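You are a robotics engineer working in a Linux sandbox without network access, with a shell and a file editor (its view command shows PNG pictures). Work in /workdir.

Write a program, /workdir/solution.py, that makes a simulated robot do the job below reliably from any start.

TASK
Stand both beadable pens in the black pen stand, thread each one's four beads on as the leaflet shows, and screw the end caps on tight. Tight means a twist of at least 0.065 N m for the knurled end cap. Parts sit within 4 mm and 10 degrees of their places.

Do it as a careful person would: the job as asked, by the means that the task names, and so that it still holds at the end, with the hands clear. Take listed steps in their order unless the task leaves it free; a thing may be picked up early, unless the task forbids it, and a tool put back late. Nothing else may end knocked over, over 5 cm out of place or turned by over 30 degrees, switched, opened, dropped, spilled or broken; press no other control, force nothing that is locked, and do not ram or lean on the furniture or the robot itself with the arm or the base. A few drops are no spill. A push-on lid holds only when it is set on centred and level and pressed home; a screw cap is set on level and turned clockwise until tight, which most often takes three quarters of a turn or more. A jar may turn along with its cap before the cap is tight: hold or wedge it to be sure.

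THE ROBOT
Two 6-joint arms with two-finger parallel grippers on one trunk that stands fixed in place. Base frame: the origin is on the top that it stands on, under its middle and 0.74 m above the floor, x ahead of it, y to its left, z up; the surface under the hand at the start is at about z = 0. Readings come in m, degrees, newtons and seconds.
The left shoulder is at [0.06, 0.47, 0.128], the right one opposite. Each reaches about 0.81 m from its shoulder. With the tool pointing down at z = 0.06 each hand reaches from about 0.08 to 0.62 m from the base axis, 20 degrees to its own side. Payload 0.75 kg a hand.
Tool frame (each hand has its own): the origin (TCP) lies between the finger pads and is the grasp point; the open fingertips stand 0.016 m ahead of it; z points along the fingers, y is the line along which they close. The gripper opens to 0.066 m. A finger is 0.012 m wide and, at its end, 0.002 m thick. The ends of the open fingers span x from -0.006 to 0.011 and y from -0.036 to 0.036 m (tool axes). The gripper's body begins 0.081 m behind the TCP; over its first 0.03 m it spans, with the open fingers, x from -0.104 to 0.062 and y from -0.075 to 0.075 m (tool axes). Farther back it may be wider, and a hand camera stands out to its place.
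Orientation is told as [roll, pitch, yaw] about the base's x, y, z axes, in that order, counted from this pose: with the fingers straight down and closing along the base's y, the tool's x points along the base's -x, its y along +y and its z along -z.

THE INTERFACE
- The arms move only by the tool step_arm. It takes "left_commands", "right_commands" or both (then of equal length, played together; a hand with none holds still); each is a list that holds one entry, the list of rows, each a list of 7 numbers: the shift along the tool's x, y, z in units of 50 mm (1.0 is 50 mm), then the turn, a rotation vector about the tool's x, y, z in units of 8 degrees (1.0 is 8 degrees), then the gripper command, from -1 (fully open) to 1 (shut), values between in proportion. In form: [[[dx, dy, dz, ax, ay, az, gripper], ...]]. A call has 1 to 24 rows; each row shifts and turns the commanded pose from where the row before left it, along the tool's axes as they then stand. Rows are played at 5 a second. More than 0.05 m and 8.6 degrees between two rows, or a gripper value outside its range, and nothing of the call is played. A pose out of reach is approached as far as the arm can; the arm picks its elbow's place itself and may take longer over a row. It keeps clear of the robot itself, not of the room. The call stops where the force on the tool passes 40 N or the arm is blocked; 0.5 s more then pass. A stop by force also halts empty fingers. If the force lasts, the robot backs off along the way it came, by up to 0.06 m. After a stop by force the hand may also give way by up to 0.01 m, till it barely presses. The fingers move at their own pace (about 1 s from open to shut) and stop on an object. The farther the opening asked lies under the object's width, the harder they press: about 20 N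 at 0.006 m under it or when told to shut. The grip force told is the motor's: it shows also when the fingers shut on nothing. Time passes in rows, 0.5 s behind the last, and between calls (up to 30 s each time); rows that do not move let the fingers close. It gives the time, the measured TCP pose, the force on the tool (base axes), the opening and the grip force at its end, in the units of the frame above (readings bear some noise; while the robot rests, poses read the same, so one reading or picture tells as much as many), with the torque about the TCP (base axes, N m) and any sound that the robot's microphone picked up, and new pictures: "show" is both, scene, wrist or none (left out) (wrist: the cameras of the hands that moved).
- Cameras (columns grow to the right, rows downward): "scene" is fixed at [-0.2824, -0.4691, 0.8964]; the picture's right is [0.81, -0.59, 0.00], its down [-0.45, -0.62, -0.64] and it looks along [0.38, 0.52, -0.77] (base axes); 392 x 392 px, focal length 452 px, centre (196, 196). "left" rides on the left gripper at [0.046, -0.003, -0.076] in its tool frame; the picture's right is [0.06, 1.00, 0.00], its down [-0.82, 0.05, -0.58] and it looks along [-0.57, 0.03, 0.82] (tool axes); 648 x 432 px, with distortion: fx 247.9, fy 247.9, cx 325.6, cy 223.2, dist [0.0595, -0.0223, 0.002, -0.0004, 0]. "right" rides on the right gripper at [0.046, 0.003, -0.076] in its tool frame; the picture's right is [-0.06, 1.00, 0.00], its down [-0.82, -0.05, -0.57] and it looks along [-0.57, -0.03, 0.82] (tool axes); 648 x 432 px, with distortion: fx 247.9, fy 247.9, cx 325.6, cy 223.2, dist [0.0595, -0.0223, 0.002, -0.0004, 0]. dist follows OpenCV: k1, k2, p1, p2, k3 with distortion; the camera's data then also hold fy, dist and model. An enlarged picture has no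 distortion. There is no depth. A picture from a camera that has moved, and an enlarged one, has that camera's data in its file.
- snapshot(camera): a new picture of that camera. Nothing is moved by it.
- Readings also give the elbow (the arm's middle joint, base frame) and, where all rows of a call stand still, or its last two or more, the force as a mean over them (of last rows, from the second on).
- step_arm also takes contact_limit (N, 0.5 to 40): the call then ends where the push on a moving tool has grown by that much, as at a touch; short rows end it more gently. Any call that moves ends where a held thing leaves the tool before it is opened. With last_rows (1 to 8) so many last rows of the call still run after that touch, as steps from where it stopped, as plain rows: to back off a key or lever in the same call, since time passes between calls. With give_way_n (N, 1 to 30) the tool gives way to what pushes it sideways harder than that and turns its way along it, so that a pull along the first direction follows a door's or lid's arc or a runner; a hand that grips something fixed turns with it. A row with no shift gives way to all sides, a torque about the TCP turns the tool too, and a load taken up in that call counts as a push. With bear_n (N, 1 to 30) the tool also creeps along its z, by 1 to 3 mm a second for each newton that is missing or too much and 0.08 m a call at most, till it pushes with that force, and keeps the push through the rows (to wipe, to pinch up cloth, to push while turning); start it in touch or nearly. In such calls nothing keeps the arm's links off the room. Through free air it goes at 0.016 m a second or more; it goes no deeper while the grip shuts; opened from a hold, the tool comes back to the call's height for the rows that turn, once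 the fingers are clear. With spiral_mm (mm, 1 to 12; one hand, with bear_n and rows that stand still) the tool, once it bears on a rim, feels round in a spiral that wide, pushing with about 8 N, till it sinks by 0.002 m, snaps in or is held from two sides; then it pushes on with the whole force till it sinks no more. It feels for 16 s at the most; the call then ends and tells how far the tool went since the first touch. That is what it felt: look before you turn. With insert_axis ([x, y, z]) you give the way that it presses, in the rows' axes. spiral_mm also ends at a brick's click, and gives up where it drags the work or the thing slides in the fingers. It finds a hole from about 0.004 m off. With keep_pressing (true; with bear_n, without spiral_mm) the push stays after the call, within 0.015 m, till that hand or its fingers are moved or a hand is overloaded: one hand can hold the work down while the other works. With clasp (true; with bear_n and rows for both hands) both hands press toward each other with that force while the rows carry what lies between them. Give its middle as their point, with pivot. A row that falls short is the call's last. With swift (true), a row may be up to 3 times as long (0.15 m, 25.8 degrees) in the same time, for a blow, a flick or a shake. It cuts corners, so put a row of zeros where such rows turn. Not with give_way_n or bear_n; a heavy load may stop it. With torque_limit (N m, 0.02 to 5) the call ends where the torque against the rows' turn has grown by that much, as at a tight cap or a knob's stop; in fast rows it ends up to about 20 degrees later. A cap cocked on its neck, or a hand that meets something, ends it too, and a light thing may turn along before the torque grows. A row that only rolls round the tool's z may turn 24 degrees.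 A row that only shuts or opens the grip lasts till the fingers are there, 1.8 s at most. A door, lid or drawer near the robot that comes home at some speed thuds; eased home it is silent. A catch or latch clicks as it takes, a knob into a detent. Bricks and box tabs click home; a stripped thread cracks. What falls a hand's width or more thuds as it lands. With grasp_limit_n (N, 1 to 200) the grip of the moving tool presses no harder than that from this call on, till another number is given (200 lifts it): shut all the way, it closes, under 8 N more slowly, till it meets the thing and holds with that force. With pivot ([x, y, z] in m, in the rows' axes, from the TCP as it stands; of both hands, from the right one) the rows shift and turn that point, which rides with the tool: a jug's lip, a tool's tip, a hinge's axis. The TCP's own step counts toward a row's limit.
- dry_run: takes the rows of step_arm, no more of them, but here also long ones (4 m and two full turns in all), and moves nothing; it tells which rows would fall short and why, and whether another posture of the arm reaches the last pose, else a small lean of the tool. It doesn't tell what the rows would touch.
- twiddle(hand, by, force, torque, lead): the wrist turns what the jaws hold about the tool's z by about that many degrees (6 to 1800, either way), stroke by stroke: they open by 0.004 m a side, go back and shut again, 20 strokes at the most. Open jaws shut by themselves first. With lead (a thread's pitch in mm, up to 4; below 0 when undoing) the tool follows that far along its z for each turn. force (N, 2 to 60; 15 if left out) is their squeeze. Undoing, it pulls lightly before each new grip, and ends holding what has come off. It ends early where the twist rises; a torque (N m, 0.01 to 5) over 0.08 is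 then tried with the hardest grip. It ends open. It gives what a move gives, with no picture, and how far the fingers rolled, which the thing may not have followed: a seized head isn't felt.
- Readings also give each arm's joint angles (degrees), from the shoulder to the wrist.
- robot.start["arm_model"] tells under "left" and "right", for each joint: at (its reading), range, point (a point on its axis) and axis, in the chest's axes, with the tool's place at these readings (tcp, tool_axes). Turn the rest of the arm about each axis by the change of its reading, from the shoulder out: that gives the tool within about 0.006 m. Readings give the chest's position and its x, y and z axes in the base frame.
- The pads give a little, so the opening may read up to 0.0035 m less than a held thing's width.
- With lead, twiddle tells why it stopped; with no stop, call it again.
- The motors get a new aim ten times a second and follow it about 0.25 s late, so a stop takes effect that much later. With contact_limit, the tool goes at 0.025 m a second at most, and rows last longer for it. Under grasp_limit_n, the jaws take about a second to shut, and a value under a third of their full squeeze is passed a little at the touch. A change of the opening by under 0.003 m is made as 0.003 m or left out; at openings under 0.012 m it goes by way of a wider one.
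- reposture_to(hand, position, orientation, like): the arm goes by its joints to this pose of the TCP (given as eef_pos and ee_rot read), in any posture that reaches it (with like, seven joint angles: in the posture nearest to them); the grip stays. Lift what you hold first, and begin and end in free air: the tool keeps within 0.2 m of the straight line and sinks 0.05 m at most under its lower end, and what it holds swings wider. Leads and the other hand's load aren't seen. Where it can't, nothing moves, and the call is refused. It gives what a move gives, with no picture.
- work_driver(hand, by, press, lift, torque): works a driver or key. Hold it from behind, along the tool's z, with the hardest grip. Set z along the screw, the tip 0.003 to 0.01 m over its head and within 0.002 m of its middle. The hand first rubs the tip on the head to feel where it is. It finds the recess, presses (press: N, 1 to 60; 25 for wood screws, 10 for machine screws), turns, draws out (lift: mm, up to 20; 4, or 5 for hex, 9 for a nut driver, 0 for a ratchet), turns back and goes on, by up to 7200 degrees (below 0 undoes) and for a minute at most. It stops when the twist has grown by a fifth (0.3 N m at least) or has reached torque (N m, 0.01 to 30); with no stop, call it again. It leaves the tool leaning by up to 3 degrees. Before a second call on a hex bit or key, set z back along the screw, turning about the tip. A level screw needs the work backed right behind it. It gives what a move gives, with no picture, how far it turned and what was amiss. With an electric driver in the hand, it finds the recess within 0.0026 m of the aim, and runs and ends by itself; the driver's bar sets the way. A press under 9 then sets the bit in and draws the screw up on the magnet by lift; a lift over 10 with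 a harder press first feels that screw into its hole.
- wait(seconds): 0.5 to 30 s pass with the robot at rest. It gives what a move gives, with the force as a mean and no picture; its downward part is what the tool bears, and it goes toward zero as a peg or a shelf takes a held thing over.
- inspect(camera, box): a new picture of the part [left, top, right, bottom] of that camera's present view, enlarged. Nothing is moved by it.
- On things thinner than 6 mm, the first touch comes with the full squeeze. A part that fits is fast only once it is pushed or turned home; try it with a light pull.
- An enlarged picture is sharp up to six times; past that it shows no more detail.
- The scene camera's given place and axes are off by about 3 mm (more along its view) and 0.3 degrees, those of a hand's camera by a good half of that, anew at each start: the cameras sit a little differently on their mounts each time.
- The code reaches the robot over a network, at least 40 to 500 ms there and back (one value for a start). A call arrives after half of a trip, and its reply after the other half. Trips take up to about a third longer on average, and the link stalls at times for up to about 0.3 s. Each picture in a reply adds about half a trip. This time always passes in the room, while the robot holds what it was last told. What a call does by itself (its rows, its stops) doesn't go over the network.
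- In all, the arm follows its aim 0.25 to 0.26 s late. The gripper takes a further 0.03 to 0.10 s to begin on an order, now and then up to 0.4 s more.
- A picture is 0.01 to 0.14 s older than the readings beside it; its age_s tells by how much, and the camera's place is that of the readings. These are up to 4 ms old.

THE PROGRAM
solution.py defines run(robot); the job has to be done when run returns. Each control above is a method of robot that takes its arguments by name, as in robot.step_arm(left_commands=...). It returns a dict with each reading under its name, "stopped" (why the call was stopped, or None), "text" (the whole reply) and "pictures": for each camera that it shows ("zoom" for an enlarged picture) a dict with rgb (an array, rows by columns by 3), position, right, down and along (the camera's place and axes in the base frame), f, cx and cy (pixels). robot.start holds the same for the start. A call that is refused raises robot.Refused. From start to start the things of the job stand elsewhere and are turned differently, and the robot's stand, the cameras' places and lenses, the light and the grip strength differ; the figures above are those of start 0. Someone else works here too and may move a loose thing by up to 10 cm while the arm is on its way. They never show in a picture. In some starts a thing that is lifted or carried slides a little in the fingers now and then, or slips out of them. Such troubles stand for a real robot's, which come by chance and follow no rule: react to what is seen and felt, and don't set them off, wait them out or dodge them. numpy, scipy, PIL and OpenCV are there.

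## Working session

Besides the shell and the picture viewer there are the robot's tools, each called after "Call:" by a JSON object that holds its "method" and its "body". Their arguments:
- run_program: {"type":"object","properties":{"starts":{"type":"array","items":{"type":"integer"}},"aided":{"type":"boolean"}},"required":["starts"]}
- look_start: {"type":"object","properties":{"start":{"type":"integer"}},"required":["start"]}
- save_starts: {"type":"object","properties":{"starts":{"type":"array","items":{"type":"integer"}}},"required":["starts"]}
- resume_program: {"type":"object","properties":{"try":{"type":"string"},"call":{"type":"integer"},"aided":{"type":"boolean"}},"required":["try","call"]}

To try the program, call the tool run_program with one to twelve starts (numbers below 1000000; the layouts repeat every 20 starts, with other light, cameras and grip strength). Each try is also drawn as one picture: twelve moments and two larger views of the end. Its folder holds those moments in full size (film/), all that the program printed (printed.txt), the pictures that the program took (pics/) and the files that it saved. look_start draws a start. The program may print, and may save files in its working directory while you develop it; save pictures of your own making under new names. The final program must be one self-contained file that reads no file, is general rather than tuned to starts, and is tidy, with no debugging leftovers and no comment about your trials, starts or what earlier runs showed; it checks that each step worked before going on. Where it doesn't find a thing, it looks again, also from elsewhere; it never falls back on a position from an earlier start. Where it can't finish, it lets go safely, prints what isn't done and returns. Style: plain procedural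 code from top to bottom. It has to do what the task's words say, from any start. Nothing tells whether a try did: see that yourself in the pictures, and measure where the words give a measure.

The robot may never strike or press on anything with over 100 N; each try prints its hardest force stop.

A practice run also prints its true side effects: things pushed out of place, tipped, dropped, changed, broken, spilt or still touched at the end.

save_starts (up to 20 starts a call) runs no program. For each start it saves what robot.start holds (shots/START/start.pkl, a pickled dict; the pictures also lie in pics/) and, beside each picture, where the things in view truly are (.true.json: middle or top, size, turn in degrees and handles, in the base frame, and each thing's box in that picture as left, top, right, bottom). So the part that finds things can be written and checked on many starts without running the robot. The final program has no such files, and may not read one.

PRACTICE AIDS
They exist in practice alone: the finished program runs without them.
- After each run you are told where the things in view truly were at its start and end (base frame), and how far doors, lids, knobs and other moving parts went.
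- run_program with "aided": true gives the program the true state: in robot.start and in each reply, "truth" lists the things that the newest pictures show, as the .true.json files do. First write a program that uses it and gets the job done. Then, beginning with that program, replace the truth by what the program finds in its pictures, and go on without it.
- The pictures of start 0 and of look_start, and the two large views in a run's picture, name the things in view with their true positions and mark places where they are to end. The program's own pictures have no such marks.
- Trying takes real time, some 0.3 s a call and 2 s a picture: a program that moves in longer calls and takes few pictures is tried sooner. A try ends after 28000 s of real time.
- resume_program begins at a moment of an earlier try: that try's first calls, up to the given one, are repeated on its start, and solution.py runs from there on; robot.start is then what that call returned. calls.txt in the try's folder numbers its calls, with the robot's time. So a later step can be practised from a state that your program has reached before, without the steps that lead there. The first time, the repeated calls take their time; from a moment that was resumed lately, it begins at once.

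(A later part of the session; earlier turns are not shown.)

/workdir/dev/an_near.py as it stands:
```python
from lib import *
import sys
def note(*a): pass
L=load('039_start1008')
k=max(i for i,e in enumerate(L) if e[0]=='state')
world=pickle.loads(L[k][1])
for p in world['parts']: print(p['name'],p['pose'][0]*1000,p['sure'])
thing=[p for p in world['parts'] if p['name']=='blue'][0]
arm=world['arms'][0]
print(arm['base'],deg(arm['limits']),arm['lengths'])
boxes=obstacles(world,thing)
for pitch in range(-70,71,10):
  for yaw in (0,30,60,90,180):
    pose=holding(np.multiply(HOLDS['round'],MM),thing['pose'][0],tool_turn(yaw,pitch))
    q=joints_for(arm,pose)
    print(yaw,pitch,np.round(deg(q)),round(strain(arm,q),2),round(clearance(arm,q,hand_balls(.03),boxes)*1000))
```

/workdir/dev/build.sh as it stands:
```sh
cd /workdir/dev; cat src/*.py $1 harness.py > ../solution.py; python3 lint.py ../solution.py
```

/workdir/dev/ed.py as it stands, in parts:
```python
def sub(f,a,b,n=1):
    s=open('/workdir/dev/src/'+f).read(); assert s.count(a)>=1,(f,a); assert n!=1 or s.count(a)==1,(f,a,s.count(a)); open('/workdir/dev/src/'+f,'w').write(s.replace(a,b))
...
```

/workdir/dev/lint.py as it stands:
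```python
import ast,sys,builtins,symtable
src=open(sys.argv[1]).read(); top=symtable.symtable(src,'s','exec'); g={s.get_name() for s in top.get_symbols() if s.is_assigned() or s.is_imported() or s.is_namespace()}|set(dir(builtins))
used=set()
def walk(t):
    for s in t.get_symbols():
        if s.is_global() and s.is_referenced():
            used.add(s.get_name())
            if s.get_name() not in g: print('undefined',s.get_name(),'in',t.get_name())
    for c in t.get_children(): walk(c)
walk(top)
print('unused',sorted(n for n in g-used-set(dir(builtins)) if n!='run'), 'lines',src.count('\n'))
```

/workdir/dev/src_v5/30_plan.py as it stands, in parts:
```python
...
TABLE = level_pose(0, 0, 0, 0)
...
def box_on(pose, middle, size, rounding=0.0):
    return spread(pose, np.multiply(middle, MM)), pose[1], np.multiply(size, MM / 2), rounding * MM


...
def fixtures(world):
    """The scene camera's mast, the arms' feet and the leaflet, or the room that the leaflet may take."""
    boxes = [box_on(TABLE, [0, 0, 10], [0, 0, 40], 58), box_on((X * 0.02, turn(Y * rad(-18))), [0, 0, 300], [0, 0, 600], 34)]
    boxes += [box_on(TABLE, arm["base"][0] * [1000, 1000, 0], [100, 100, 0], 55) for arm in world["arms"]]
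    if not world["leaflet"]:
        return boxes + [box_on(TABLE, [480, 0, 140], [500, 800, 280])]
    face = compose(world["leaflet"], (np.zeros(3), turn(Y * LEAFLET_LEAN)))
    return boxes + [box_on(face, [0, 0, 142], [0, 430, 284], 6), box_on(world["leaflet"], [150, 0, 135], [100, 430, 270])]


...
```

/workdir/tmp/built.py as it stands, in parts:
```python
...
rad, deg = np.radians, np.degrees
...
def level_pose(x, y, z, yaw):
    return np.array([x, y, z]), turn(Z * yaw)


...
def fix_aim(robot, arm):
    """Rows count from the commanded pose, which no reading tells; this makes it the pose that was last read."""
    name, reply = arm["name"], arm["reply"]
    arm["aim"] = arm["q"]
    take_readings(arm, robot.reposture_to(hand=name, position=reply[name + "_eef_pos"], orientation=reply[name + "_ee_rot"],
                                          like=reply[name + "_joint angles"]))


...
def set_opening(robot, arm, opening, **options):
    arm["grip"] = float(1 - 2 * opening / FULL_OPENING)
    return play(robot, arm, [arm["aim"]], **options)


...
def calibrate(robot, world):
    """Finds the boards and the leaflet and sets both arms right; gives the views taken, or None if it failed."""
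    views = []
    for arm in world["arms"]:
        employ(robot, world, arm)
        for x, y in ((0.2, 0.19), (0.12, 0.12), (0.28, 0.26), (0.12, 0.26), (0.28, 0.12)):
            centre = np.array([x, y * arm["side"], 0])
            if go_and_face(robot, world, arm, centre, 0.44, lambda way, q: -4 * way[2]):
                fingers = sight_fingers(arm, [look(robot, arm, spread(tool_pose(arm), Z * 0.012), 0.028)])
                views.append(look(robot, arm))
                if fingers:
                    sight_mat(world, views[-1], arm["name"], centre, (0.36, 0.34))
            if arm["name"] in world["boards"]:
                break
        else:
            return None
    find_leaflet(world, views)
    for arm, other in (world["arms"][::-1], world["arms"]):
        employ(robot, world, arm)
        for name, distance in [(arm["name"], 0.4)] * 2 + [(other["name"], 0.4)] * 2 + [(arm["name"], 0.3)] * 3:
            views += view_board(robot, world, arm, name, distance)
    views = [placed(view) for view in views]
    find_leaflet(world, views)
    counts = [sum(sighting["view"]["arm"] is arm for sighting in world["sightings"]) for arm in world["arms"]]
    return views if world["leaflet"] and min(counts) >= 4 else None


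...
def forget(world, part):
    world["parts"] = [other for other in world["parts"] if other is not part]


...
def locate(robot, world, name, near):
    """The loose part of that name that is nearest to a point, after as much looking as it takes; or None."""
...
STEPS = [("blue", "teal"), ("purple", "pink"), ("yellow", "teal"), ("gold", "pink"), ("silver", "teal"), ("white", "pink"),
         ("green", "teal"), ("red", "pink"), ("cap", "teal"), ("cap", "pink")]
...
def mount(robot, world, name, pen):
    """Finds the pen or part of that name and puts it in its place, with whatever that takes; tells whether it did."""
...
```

View /workdir/tmp/m.png

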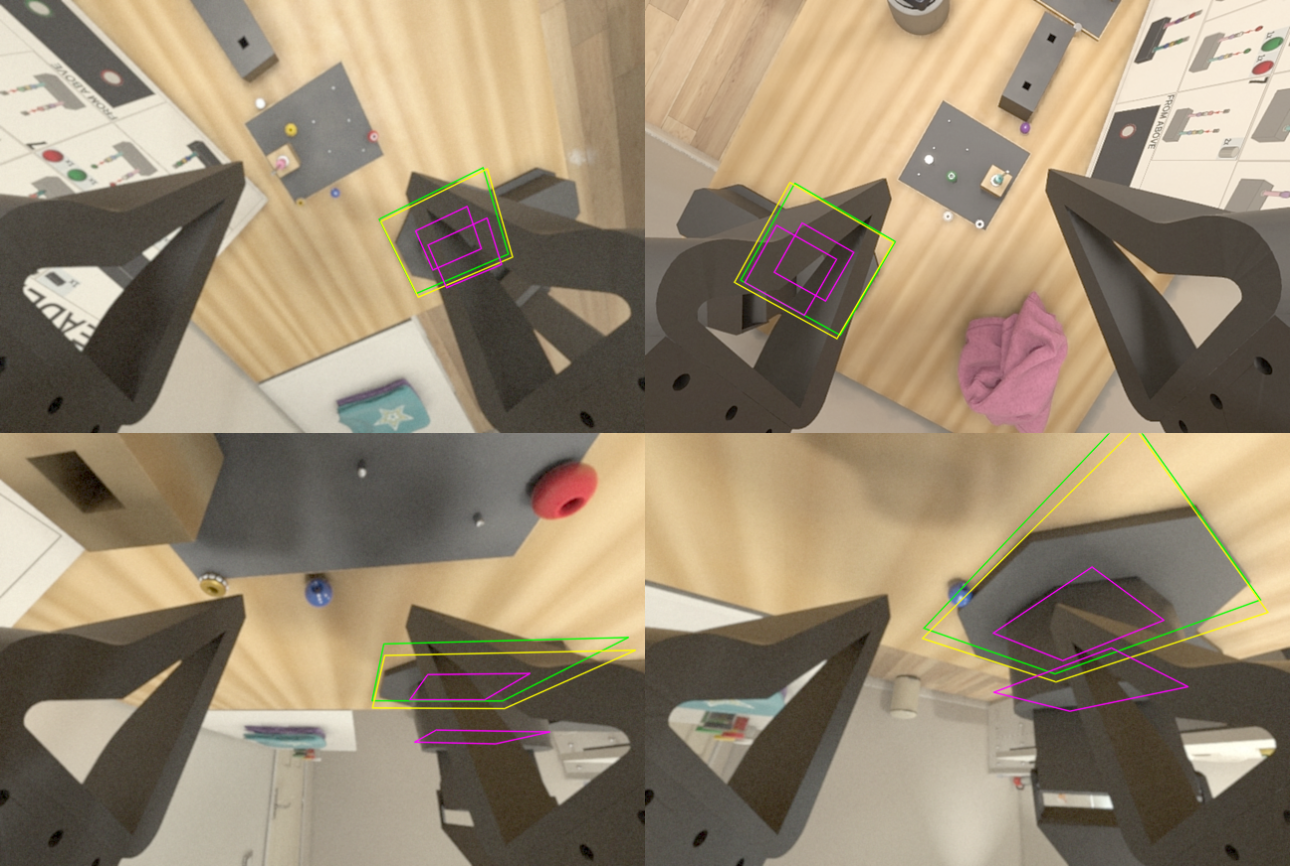

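```bash
cd /workdir/dev; cat > /tmp/e.py <<'E'
from ed import *
sub('30_plan.py','''    boxes += [box_on(TABLE, arm["base"][0] * [1000, 1000, 0], [100, 100, 0], 55) for arm in world["arms"]]
''','''    for arm in world["arms"]:
        x, y, _ = arm["drawn"]["base"][0]
        boxes += [box_on(level_pose(x, y, 0, yaw), [0, 0, 6], [194, 76, 12]) for yaw in rad([0, 45, 90, 135])]
        boxes += [box_on(level_pose(x, y, 0, 0), [0, 0, 45], [76, 76, 90], 18)]
''')
E
PYTHONPATH=. python3 /tmp/e.py; python3 an_near.py | tail -75 | awk '$NF>-3' | head; python3 show.py 039_start1008 270 330 -,trim,spot | head -30 | cut -c1-200; cat exp18.py; cat f_drop.py | head -40
```

```text
180 -50 [   5.   12.  140.    2.   76. -179.] inf 0
0 30 [  6.  -4. 149.   1.  64.   3.] 0.0 0
0 40 [  5.   5. 144.   2.  70.   2.] 0.0 0
274 c146 t200    way 3 4
277 c148 t202    way 3 4
280 c150 t205    way 3 4
284 c153 t211 pen teal n=3 (221.9 -41.7 47.6) t0/az16 share 0.73 moved (-0.3 -0.1 -0.4)
285 c153 t211 found pen teal guess (222.2 -41.6 48.0) t0/az0 -> (221.9 -41.7 47.6) t0/az16 roll 3 share 0.73 sunk True
287 c153 t211 step blue teal
288 c153 t211    way 3 4
290 c154 t216    way 3 4
293 c156 t219 examine blue (209.6 279.4 9.0) {'round': 35}
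295 c157 t219 board left moved (-1.3 0.1 1.8) turned [-0.1 -0.4 -0. ] share 0.69 score 1.00
296 c157 t219 examined blue (209.1 279.4 9.8) t71/az-90 hole 0.92
297 c157 t219 grasp blue cost 3.07 left (209.1 277.0 19.9) yaw90 p-30 open 32
299 c158 t222    way 3 4
302 c160 t224 sight blue moved (0.1 0.2 -0.5) t71/az-90->t70/az-91 score 95 share 0.88 blue
309 c163 t227 closed blue False w15.9 (3.4 -1.0 10.2) lean41 skew-0
312 c165 t229 sight blue moved (-1.3 0.2 0.7) t71/az-91->t71/az-91 score 77 share 0.91 blue
313 c165 t229 load blue (2.8 1.3 9.7) lean41 skew-0 w15.9
315 c165 t229 mount blue left yaw180 p41 holds True
316 c165 t229    way 3 4
317 t231 STOP step_arm stopped in row 5 (left hand): the held thing left the tool; the commanded pose is now the measured one
319 c166 t231 mount blue left None holds False
321 c166 t231 LOST blue (213.2 270.3 164.1)
325 c169 t234    way 3 4
328 c171 t237 board left moved (0.5 0.1 1.4) turned [ 0.  -0.1  0.1] share 0.88 score 0.55
cpu 147 pictures 197

import re
def rows_for(arm, poses):
    poses = [pose_at(arm, arm['aim']), *poses]
    moves = [compose(inverse(a), b) for a, b in zip(poses, poses[1:])]
    return [[*map(float, p / 0.05), *map(float, deg(turn_of(R)) / 8), -1.0] for p, R in moves]
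def run(robot):
    world = {"arms": [new_arm(robot, n) for n in ("left", "right")], "boards": {}, "stand": None, "leaflet": None, "things": [], "sightings": []}
    for arm in world['arms']:
        drive(robot, arm, [raised(arm, true_joints(arm), 0.32)])
    shown = 0
    for arm in world['arms']:
        employ(robot, world, arm)
        travel(robot, world, arm, (np.array([0.17, 0.22 * arm['side'], 0.25]), tool_turn(-70 * arm['side'], 0)))
        for z in (0.02, 0.1, 0.17, 0.25):
            for az in (0, 45, 90, 120):
                for dyaw in (0, 90, 170):
                    d = turn(Z * rad(az * arm['side'])) @ X
                    yaw = az * arm['side'] + 180 * -arm['side'] + dyaw * arm['side']
                    R = tool_turn(yaw, 0); radii = np.linspace(0.23, 0.02, 22)
                    poses = [(np.array([0.17, 0.2 * arm['side'], z]), R)] + [(d * r + Z * z, R) for r in radii]
                    try: text = robot.dry_run(**{arm['name'] + '_commands': [rows_for(arm, poses)]})['text']
                    except robot.Refused as e: text = 'refused ' + str(e)
                    note('dry', arm['name'], z, az, dyaw, poses, text)
                    if shown < 2: print(text[:500]); shown += 1
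    arm = world['arms'][1]
    p = arm['read'][0]
    r = robot.reposture_to(hand='right', position=[float(v) for v in p], orientation=[float(v) for v in Rotation.from_matrix(arm['read'][1] @ DOWN).as_euler('xyz', degrees=True)])
    print(p, r['right_eef_pos'], r['clock'], r['text'][-200:], pose_at(arm, arm['aim'])[0] * 1000)


# ---- fault injection (practice only) ----
_DROPS = {"pink": 1, "teal": 1}
_CHANCE = 0.4
STEPS = []
_play, _rng = play, []
def play(robot, arm, aims, **options):
    if not _rng: _rng.append(np.random.default_rng(int(robot.start["pictures"]["left"]["rgb"].sum())))
    load, rng = arm["load"], _rng[0]
    if load and holds(arm) and _DROPS.get(load["name"]) and arm["grip"] > 0.9 and len(aims) > 2 and rng.random() < _CHANCE:
        _DROPS[load["name"]] -= 1
        _play(robot, arm, aims[:rng.integers(2, len(aims) + 1)])
        note("drop", load["name"], np.round(tool_pose(arm)[0] * 1000))
        for grip in (0.3, 1.0):
            arm["grip"] = grip
            _play(robot, arm, [arm["aim"]])
        fix_aim(robot, arm)
        return "the held thing left the tool"
    return _play(robot, arm, aims, **options)
```

```bash
cd /workdir/dev; cat > exp_lost.py <<'E'
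def resumed(robot, world, last):
    _, name, near = last
    for arm in world["arms"]:
        if arm["load"]:
            forget(world, arm["load"]); arm["load"] = None
            fix_aim(robot, arm)
            set_opening(robot, arm, 0.03)
    pen = [p for p in world["pens"] if p["name"] == dict(STEPS)[name]][0]
    print(bool(locate(robot, world, name, near)))
    print(mount(robot, world, name, pen))
E
python3 resume.py 039_start1008 321 exp_lost.py
```

```text
resume try 039_start1008 call 166 ('lost', 'blue', array([0.21, 0.27, 0.16])) 230.6
```

Call:
{"method": "resume_program", "body": {"try": "039_start1008", "call": 166, "aided": true}}

```text
start 1008: the program ran to its end; ended at 450 s after 179 calls; force stops 0; side effects: none; picture: runs/040_start1008/film.png
truly, at the start (base frame, m): black pen stand middle [0.222, -0.006, 0.024], turned -87.0 degrees; pink beadable pen middle [0.258, 0.185, 0.078], turned -90.0 degrees; purple round bead middle [0.257, -0.086, 0.008], turned -147.0 degrees; gold spacer bead middle [0.277, 0.263, 0.01], turned 100.0 degrees; white faceted bead middle [0.219, -0.284, 0.007], turned 44.0 degrees; red round bead middle [0.117, 0.225, 0.014], turned 62.0 degrees; teal beadable pen middle [0.258, -0.195, 0.078], turned -90.0 degrees; blue round bead middle [0.215, 0.279, 0.008], turned -40.0 degrees; yellow faceted bead middle [0.227, 0.152, 0.013], turned 171.0 degrees; silver spacer bead middle [0.273, -0.268, 0.01], turned -44.0 degrees; green round bead middle [0.19, -0.222, 0.014], turned 112.0 degrees; knurled end cap middle [0.248, 0.097, 0.007], turned -18.0 degrees; knurled end cap middle [0.144, -0.217, 0.013], turned -96.0 degrees; beaded pens leaflet middle [0.46, 0.044, 0.133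], turned -79.0 degrees; bead board middle [0.2, 0.185, 0.025], turned -90.0 degrees; bead board middle [0.2, -0.195, 0.025], turned -90.0 degrees
truly, at the end (base frame, m): black pen stand middle [0.222, -0.006, 0.024], turned -87.0 degrees; pink beadable pen middle [0.22, 0.034, 0.076], turned -177.0 degrees; purple round bead middle [0.257, -0.086, 0.008], turned -147.0 degrees; gold spacer bead middle [0.276, 0.264, 0.01], turned 100.0 degrees; white faceted bead middle [0.219, -0.285, 0.007], turned 44.0 degrees; red round bead middle [0.116, 0.225, 0.014], turned 62.0 degrees; teal beadable pen middle [0.224, -0.046, 0.076], turned 3.0 degrees; blue round bead middle [0.224, -0.047, 0.089], turned 57.0 degrees; yellow faceted bead middle [0.227, 0.153, 0.013], turned 171.0 degrees; silver spacer bead middle [0.272, -0.269, 0.01], turned -44.0 degrees; green round bead middle [0.19, -0.222, 0.014], turned 112.0 degrees; knurled end cap middle [0.248, 0.097, 0.007], turned -18.0 degrees; knurled end cap middle [0.143, -0.217, 0.013], turned -97.0 degrees; bead board middle [0.199, -0.196, 0.025], turned -90.0 degrees; beaded pens leaflet middle [0.46, 0.044, 0.133], turned -79.0 degrees; bead board middle [0.2, 0.186, 0.025], turned -90.0 degrees
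True
True
```

```bash
cd /workdir/dev; python3 show.py 040_start1008 0 999 -,trim,spot,way,board | head -50 | cut -c1-200; sh build.sh
```

```text
2 c0 t0 step resumed
132 t308 STOP step_arm None
137 c71 t313 examine blue (165.8 488.3 9.0) {'round': 15}
142 c74 t319 examine blue (166.5 488.5 11.8) {'round': 16}
145 c75 t319 examined blue (165.9 486.5 12.1) t66/az98 hole 0.05
146 c75 t319 grasp blue cost 11.00 left (174.5 485.4 21.3) yaw-7 p40 open 32
151 c78 t331 sight blue moved (1.6 2.3 -0.8) t66/az98->t65/az97 score 64 share 0.63 blue
160 c82 t335 closed blue False w17.2 (0.6 0.1 12.9) lean67 skew62
161 t336 STOP step_arm None
163 c84 t336 sight blue moved (-0.1 0.1 -1.1) t66/az97->t72/az98 score 51 share 0.67 blue
164 c84 t336 load blue (0.3 0.0 13.3) lean72 skew64 w17.2
166 c84 t336 mount blue left None holds True
167 c84 t336 set down blue cost 10.76 (55.7 115.7 22.9) yaw60 p-10
199 c103 t376 examine blue (58.7 117.4 9.7) {'round': 41}
202 c104 t376 examined blue (58.9 117.5 7.9) t90/az-23 hole -0.78
203 c104 t376 grasp blue cost 4.17 left (55.1 119.1 18.9) yaw-23 p-40 open 32
208 c107 t379 sight blue moved (0.2 -0.2 0.8) t90/az-23->t90/az-23 score 97 share 0.93 blue
239 c122 t393 closed blue False w15.9 (5.4 0.3 8.6) lean-131 skew1
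242 c124 t394 sight blue moved (0.7 -0.2 0.6) t90/az157->t90/az156 score 71 share 0.93 blue
243 c124 t394 load blue (4.6 0.1 8.4) lean49 skew-0 w15.9
245 c124 t394 mount blue left yaw150 p49 holds True
247 t397 STOP step_arm stopped in row 8 (left hand): the held thing left the tool; the commanded pose is now the measured one
249 c125 t397 mount blue left None holds False
251 c125 t397 LOST blue (176.5 176.5 150.2)
278 c140 t412 examine blue (172.6 188.6 15.0) {'round': 42}
281 c141 t412 examined blue (173.4 188.9 14.6) t90/az-177 hole 0.76
282 c141 t412 grasp blue cost 3.35 left (167.6 188.6 23.4) yaw3 p-50 open 32
287 c144 t417 sight blue moved (-0.6 -0.2 0.6) t90/az-177->t90/az-177 score 102 share 0.95 blue
310 c155 t426 closed blue False w15.9 (3.5 0.1 10.7) lean36 skew-3
313 c157 t428 sight blue moved (1.0 0.3 0.4) t90/az-177->t90/az-177 score 81 share 0.98 blue
314 c157 t428 load blue (2.8 0.3 10.8) lean36 skew-3 w15.9
316 c157 t428 mount blue left yaw30 p36 holds True
326 c165 t438 pen teal n=3 (220.7 -44.9 48.0) t0/az-89 share 0.76 moved (-1.2 -3.2 0.4)
328 c166 t438 sight blue moved (0.2 -0.4 -0.9) t0/az95->t1/az106 score 91 share 0.92 blue
329 c166 t438 load blue (2.4 -0.1 11.2) lean36 skew-3 w15.9
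336 c169 t441 lower (0.7 0.1 -0.1) None w15.9 F[0.7, 0.8, -0.1]
340 c170 t442 lower (-0.2 0.9 -1.1) None w15.9 F[-1.4, 2.9, -0.2]
346 c172 t444 lower (-0.7 1.2 -1.1) None w15.9 F[0.6, -0.3, 0.4]
352 c174 t445 lower (0.5 0.6 0.3) None w15.9 F[-0.5, 0.4, -1.0]
356 c176 t448 LOST blue (228.7 -44.1 183.9)
360 c179 t450 sight blue moved (-0.7 -0.7 -1.5) t0/az-89->t0/az-28 score 95 share 0.82 blue
cpu 60 pictures 79
unused [] lines 1914
```

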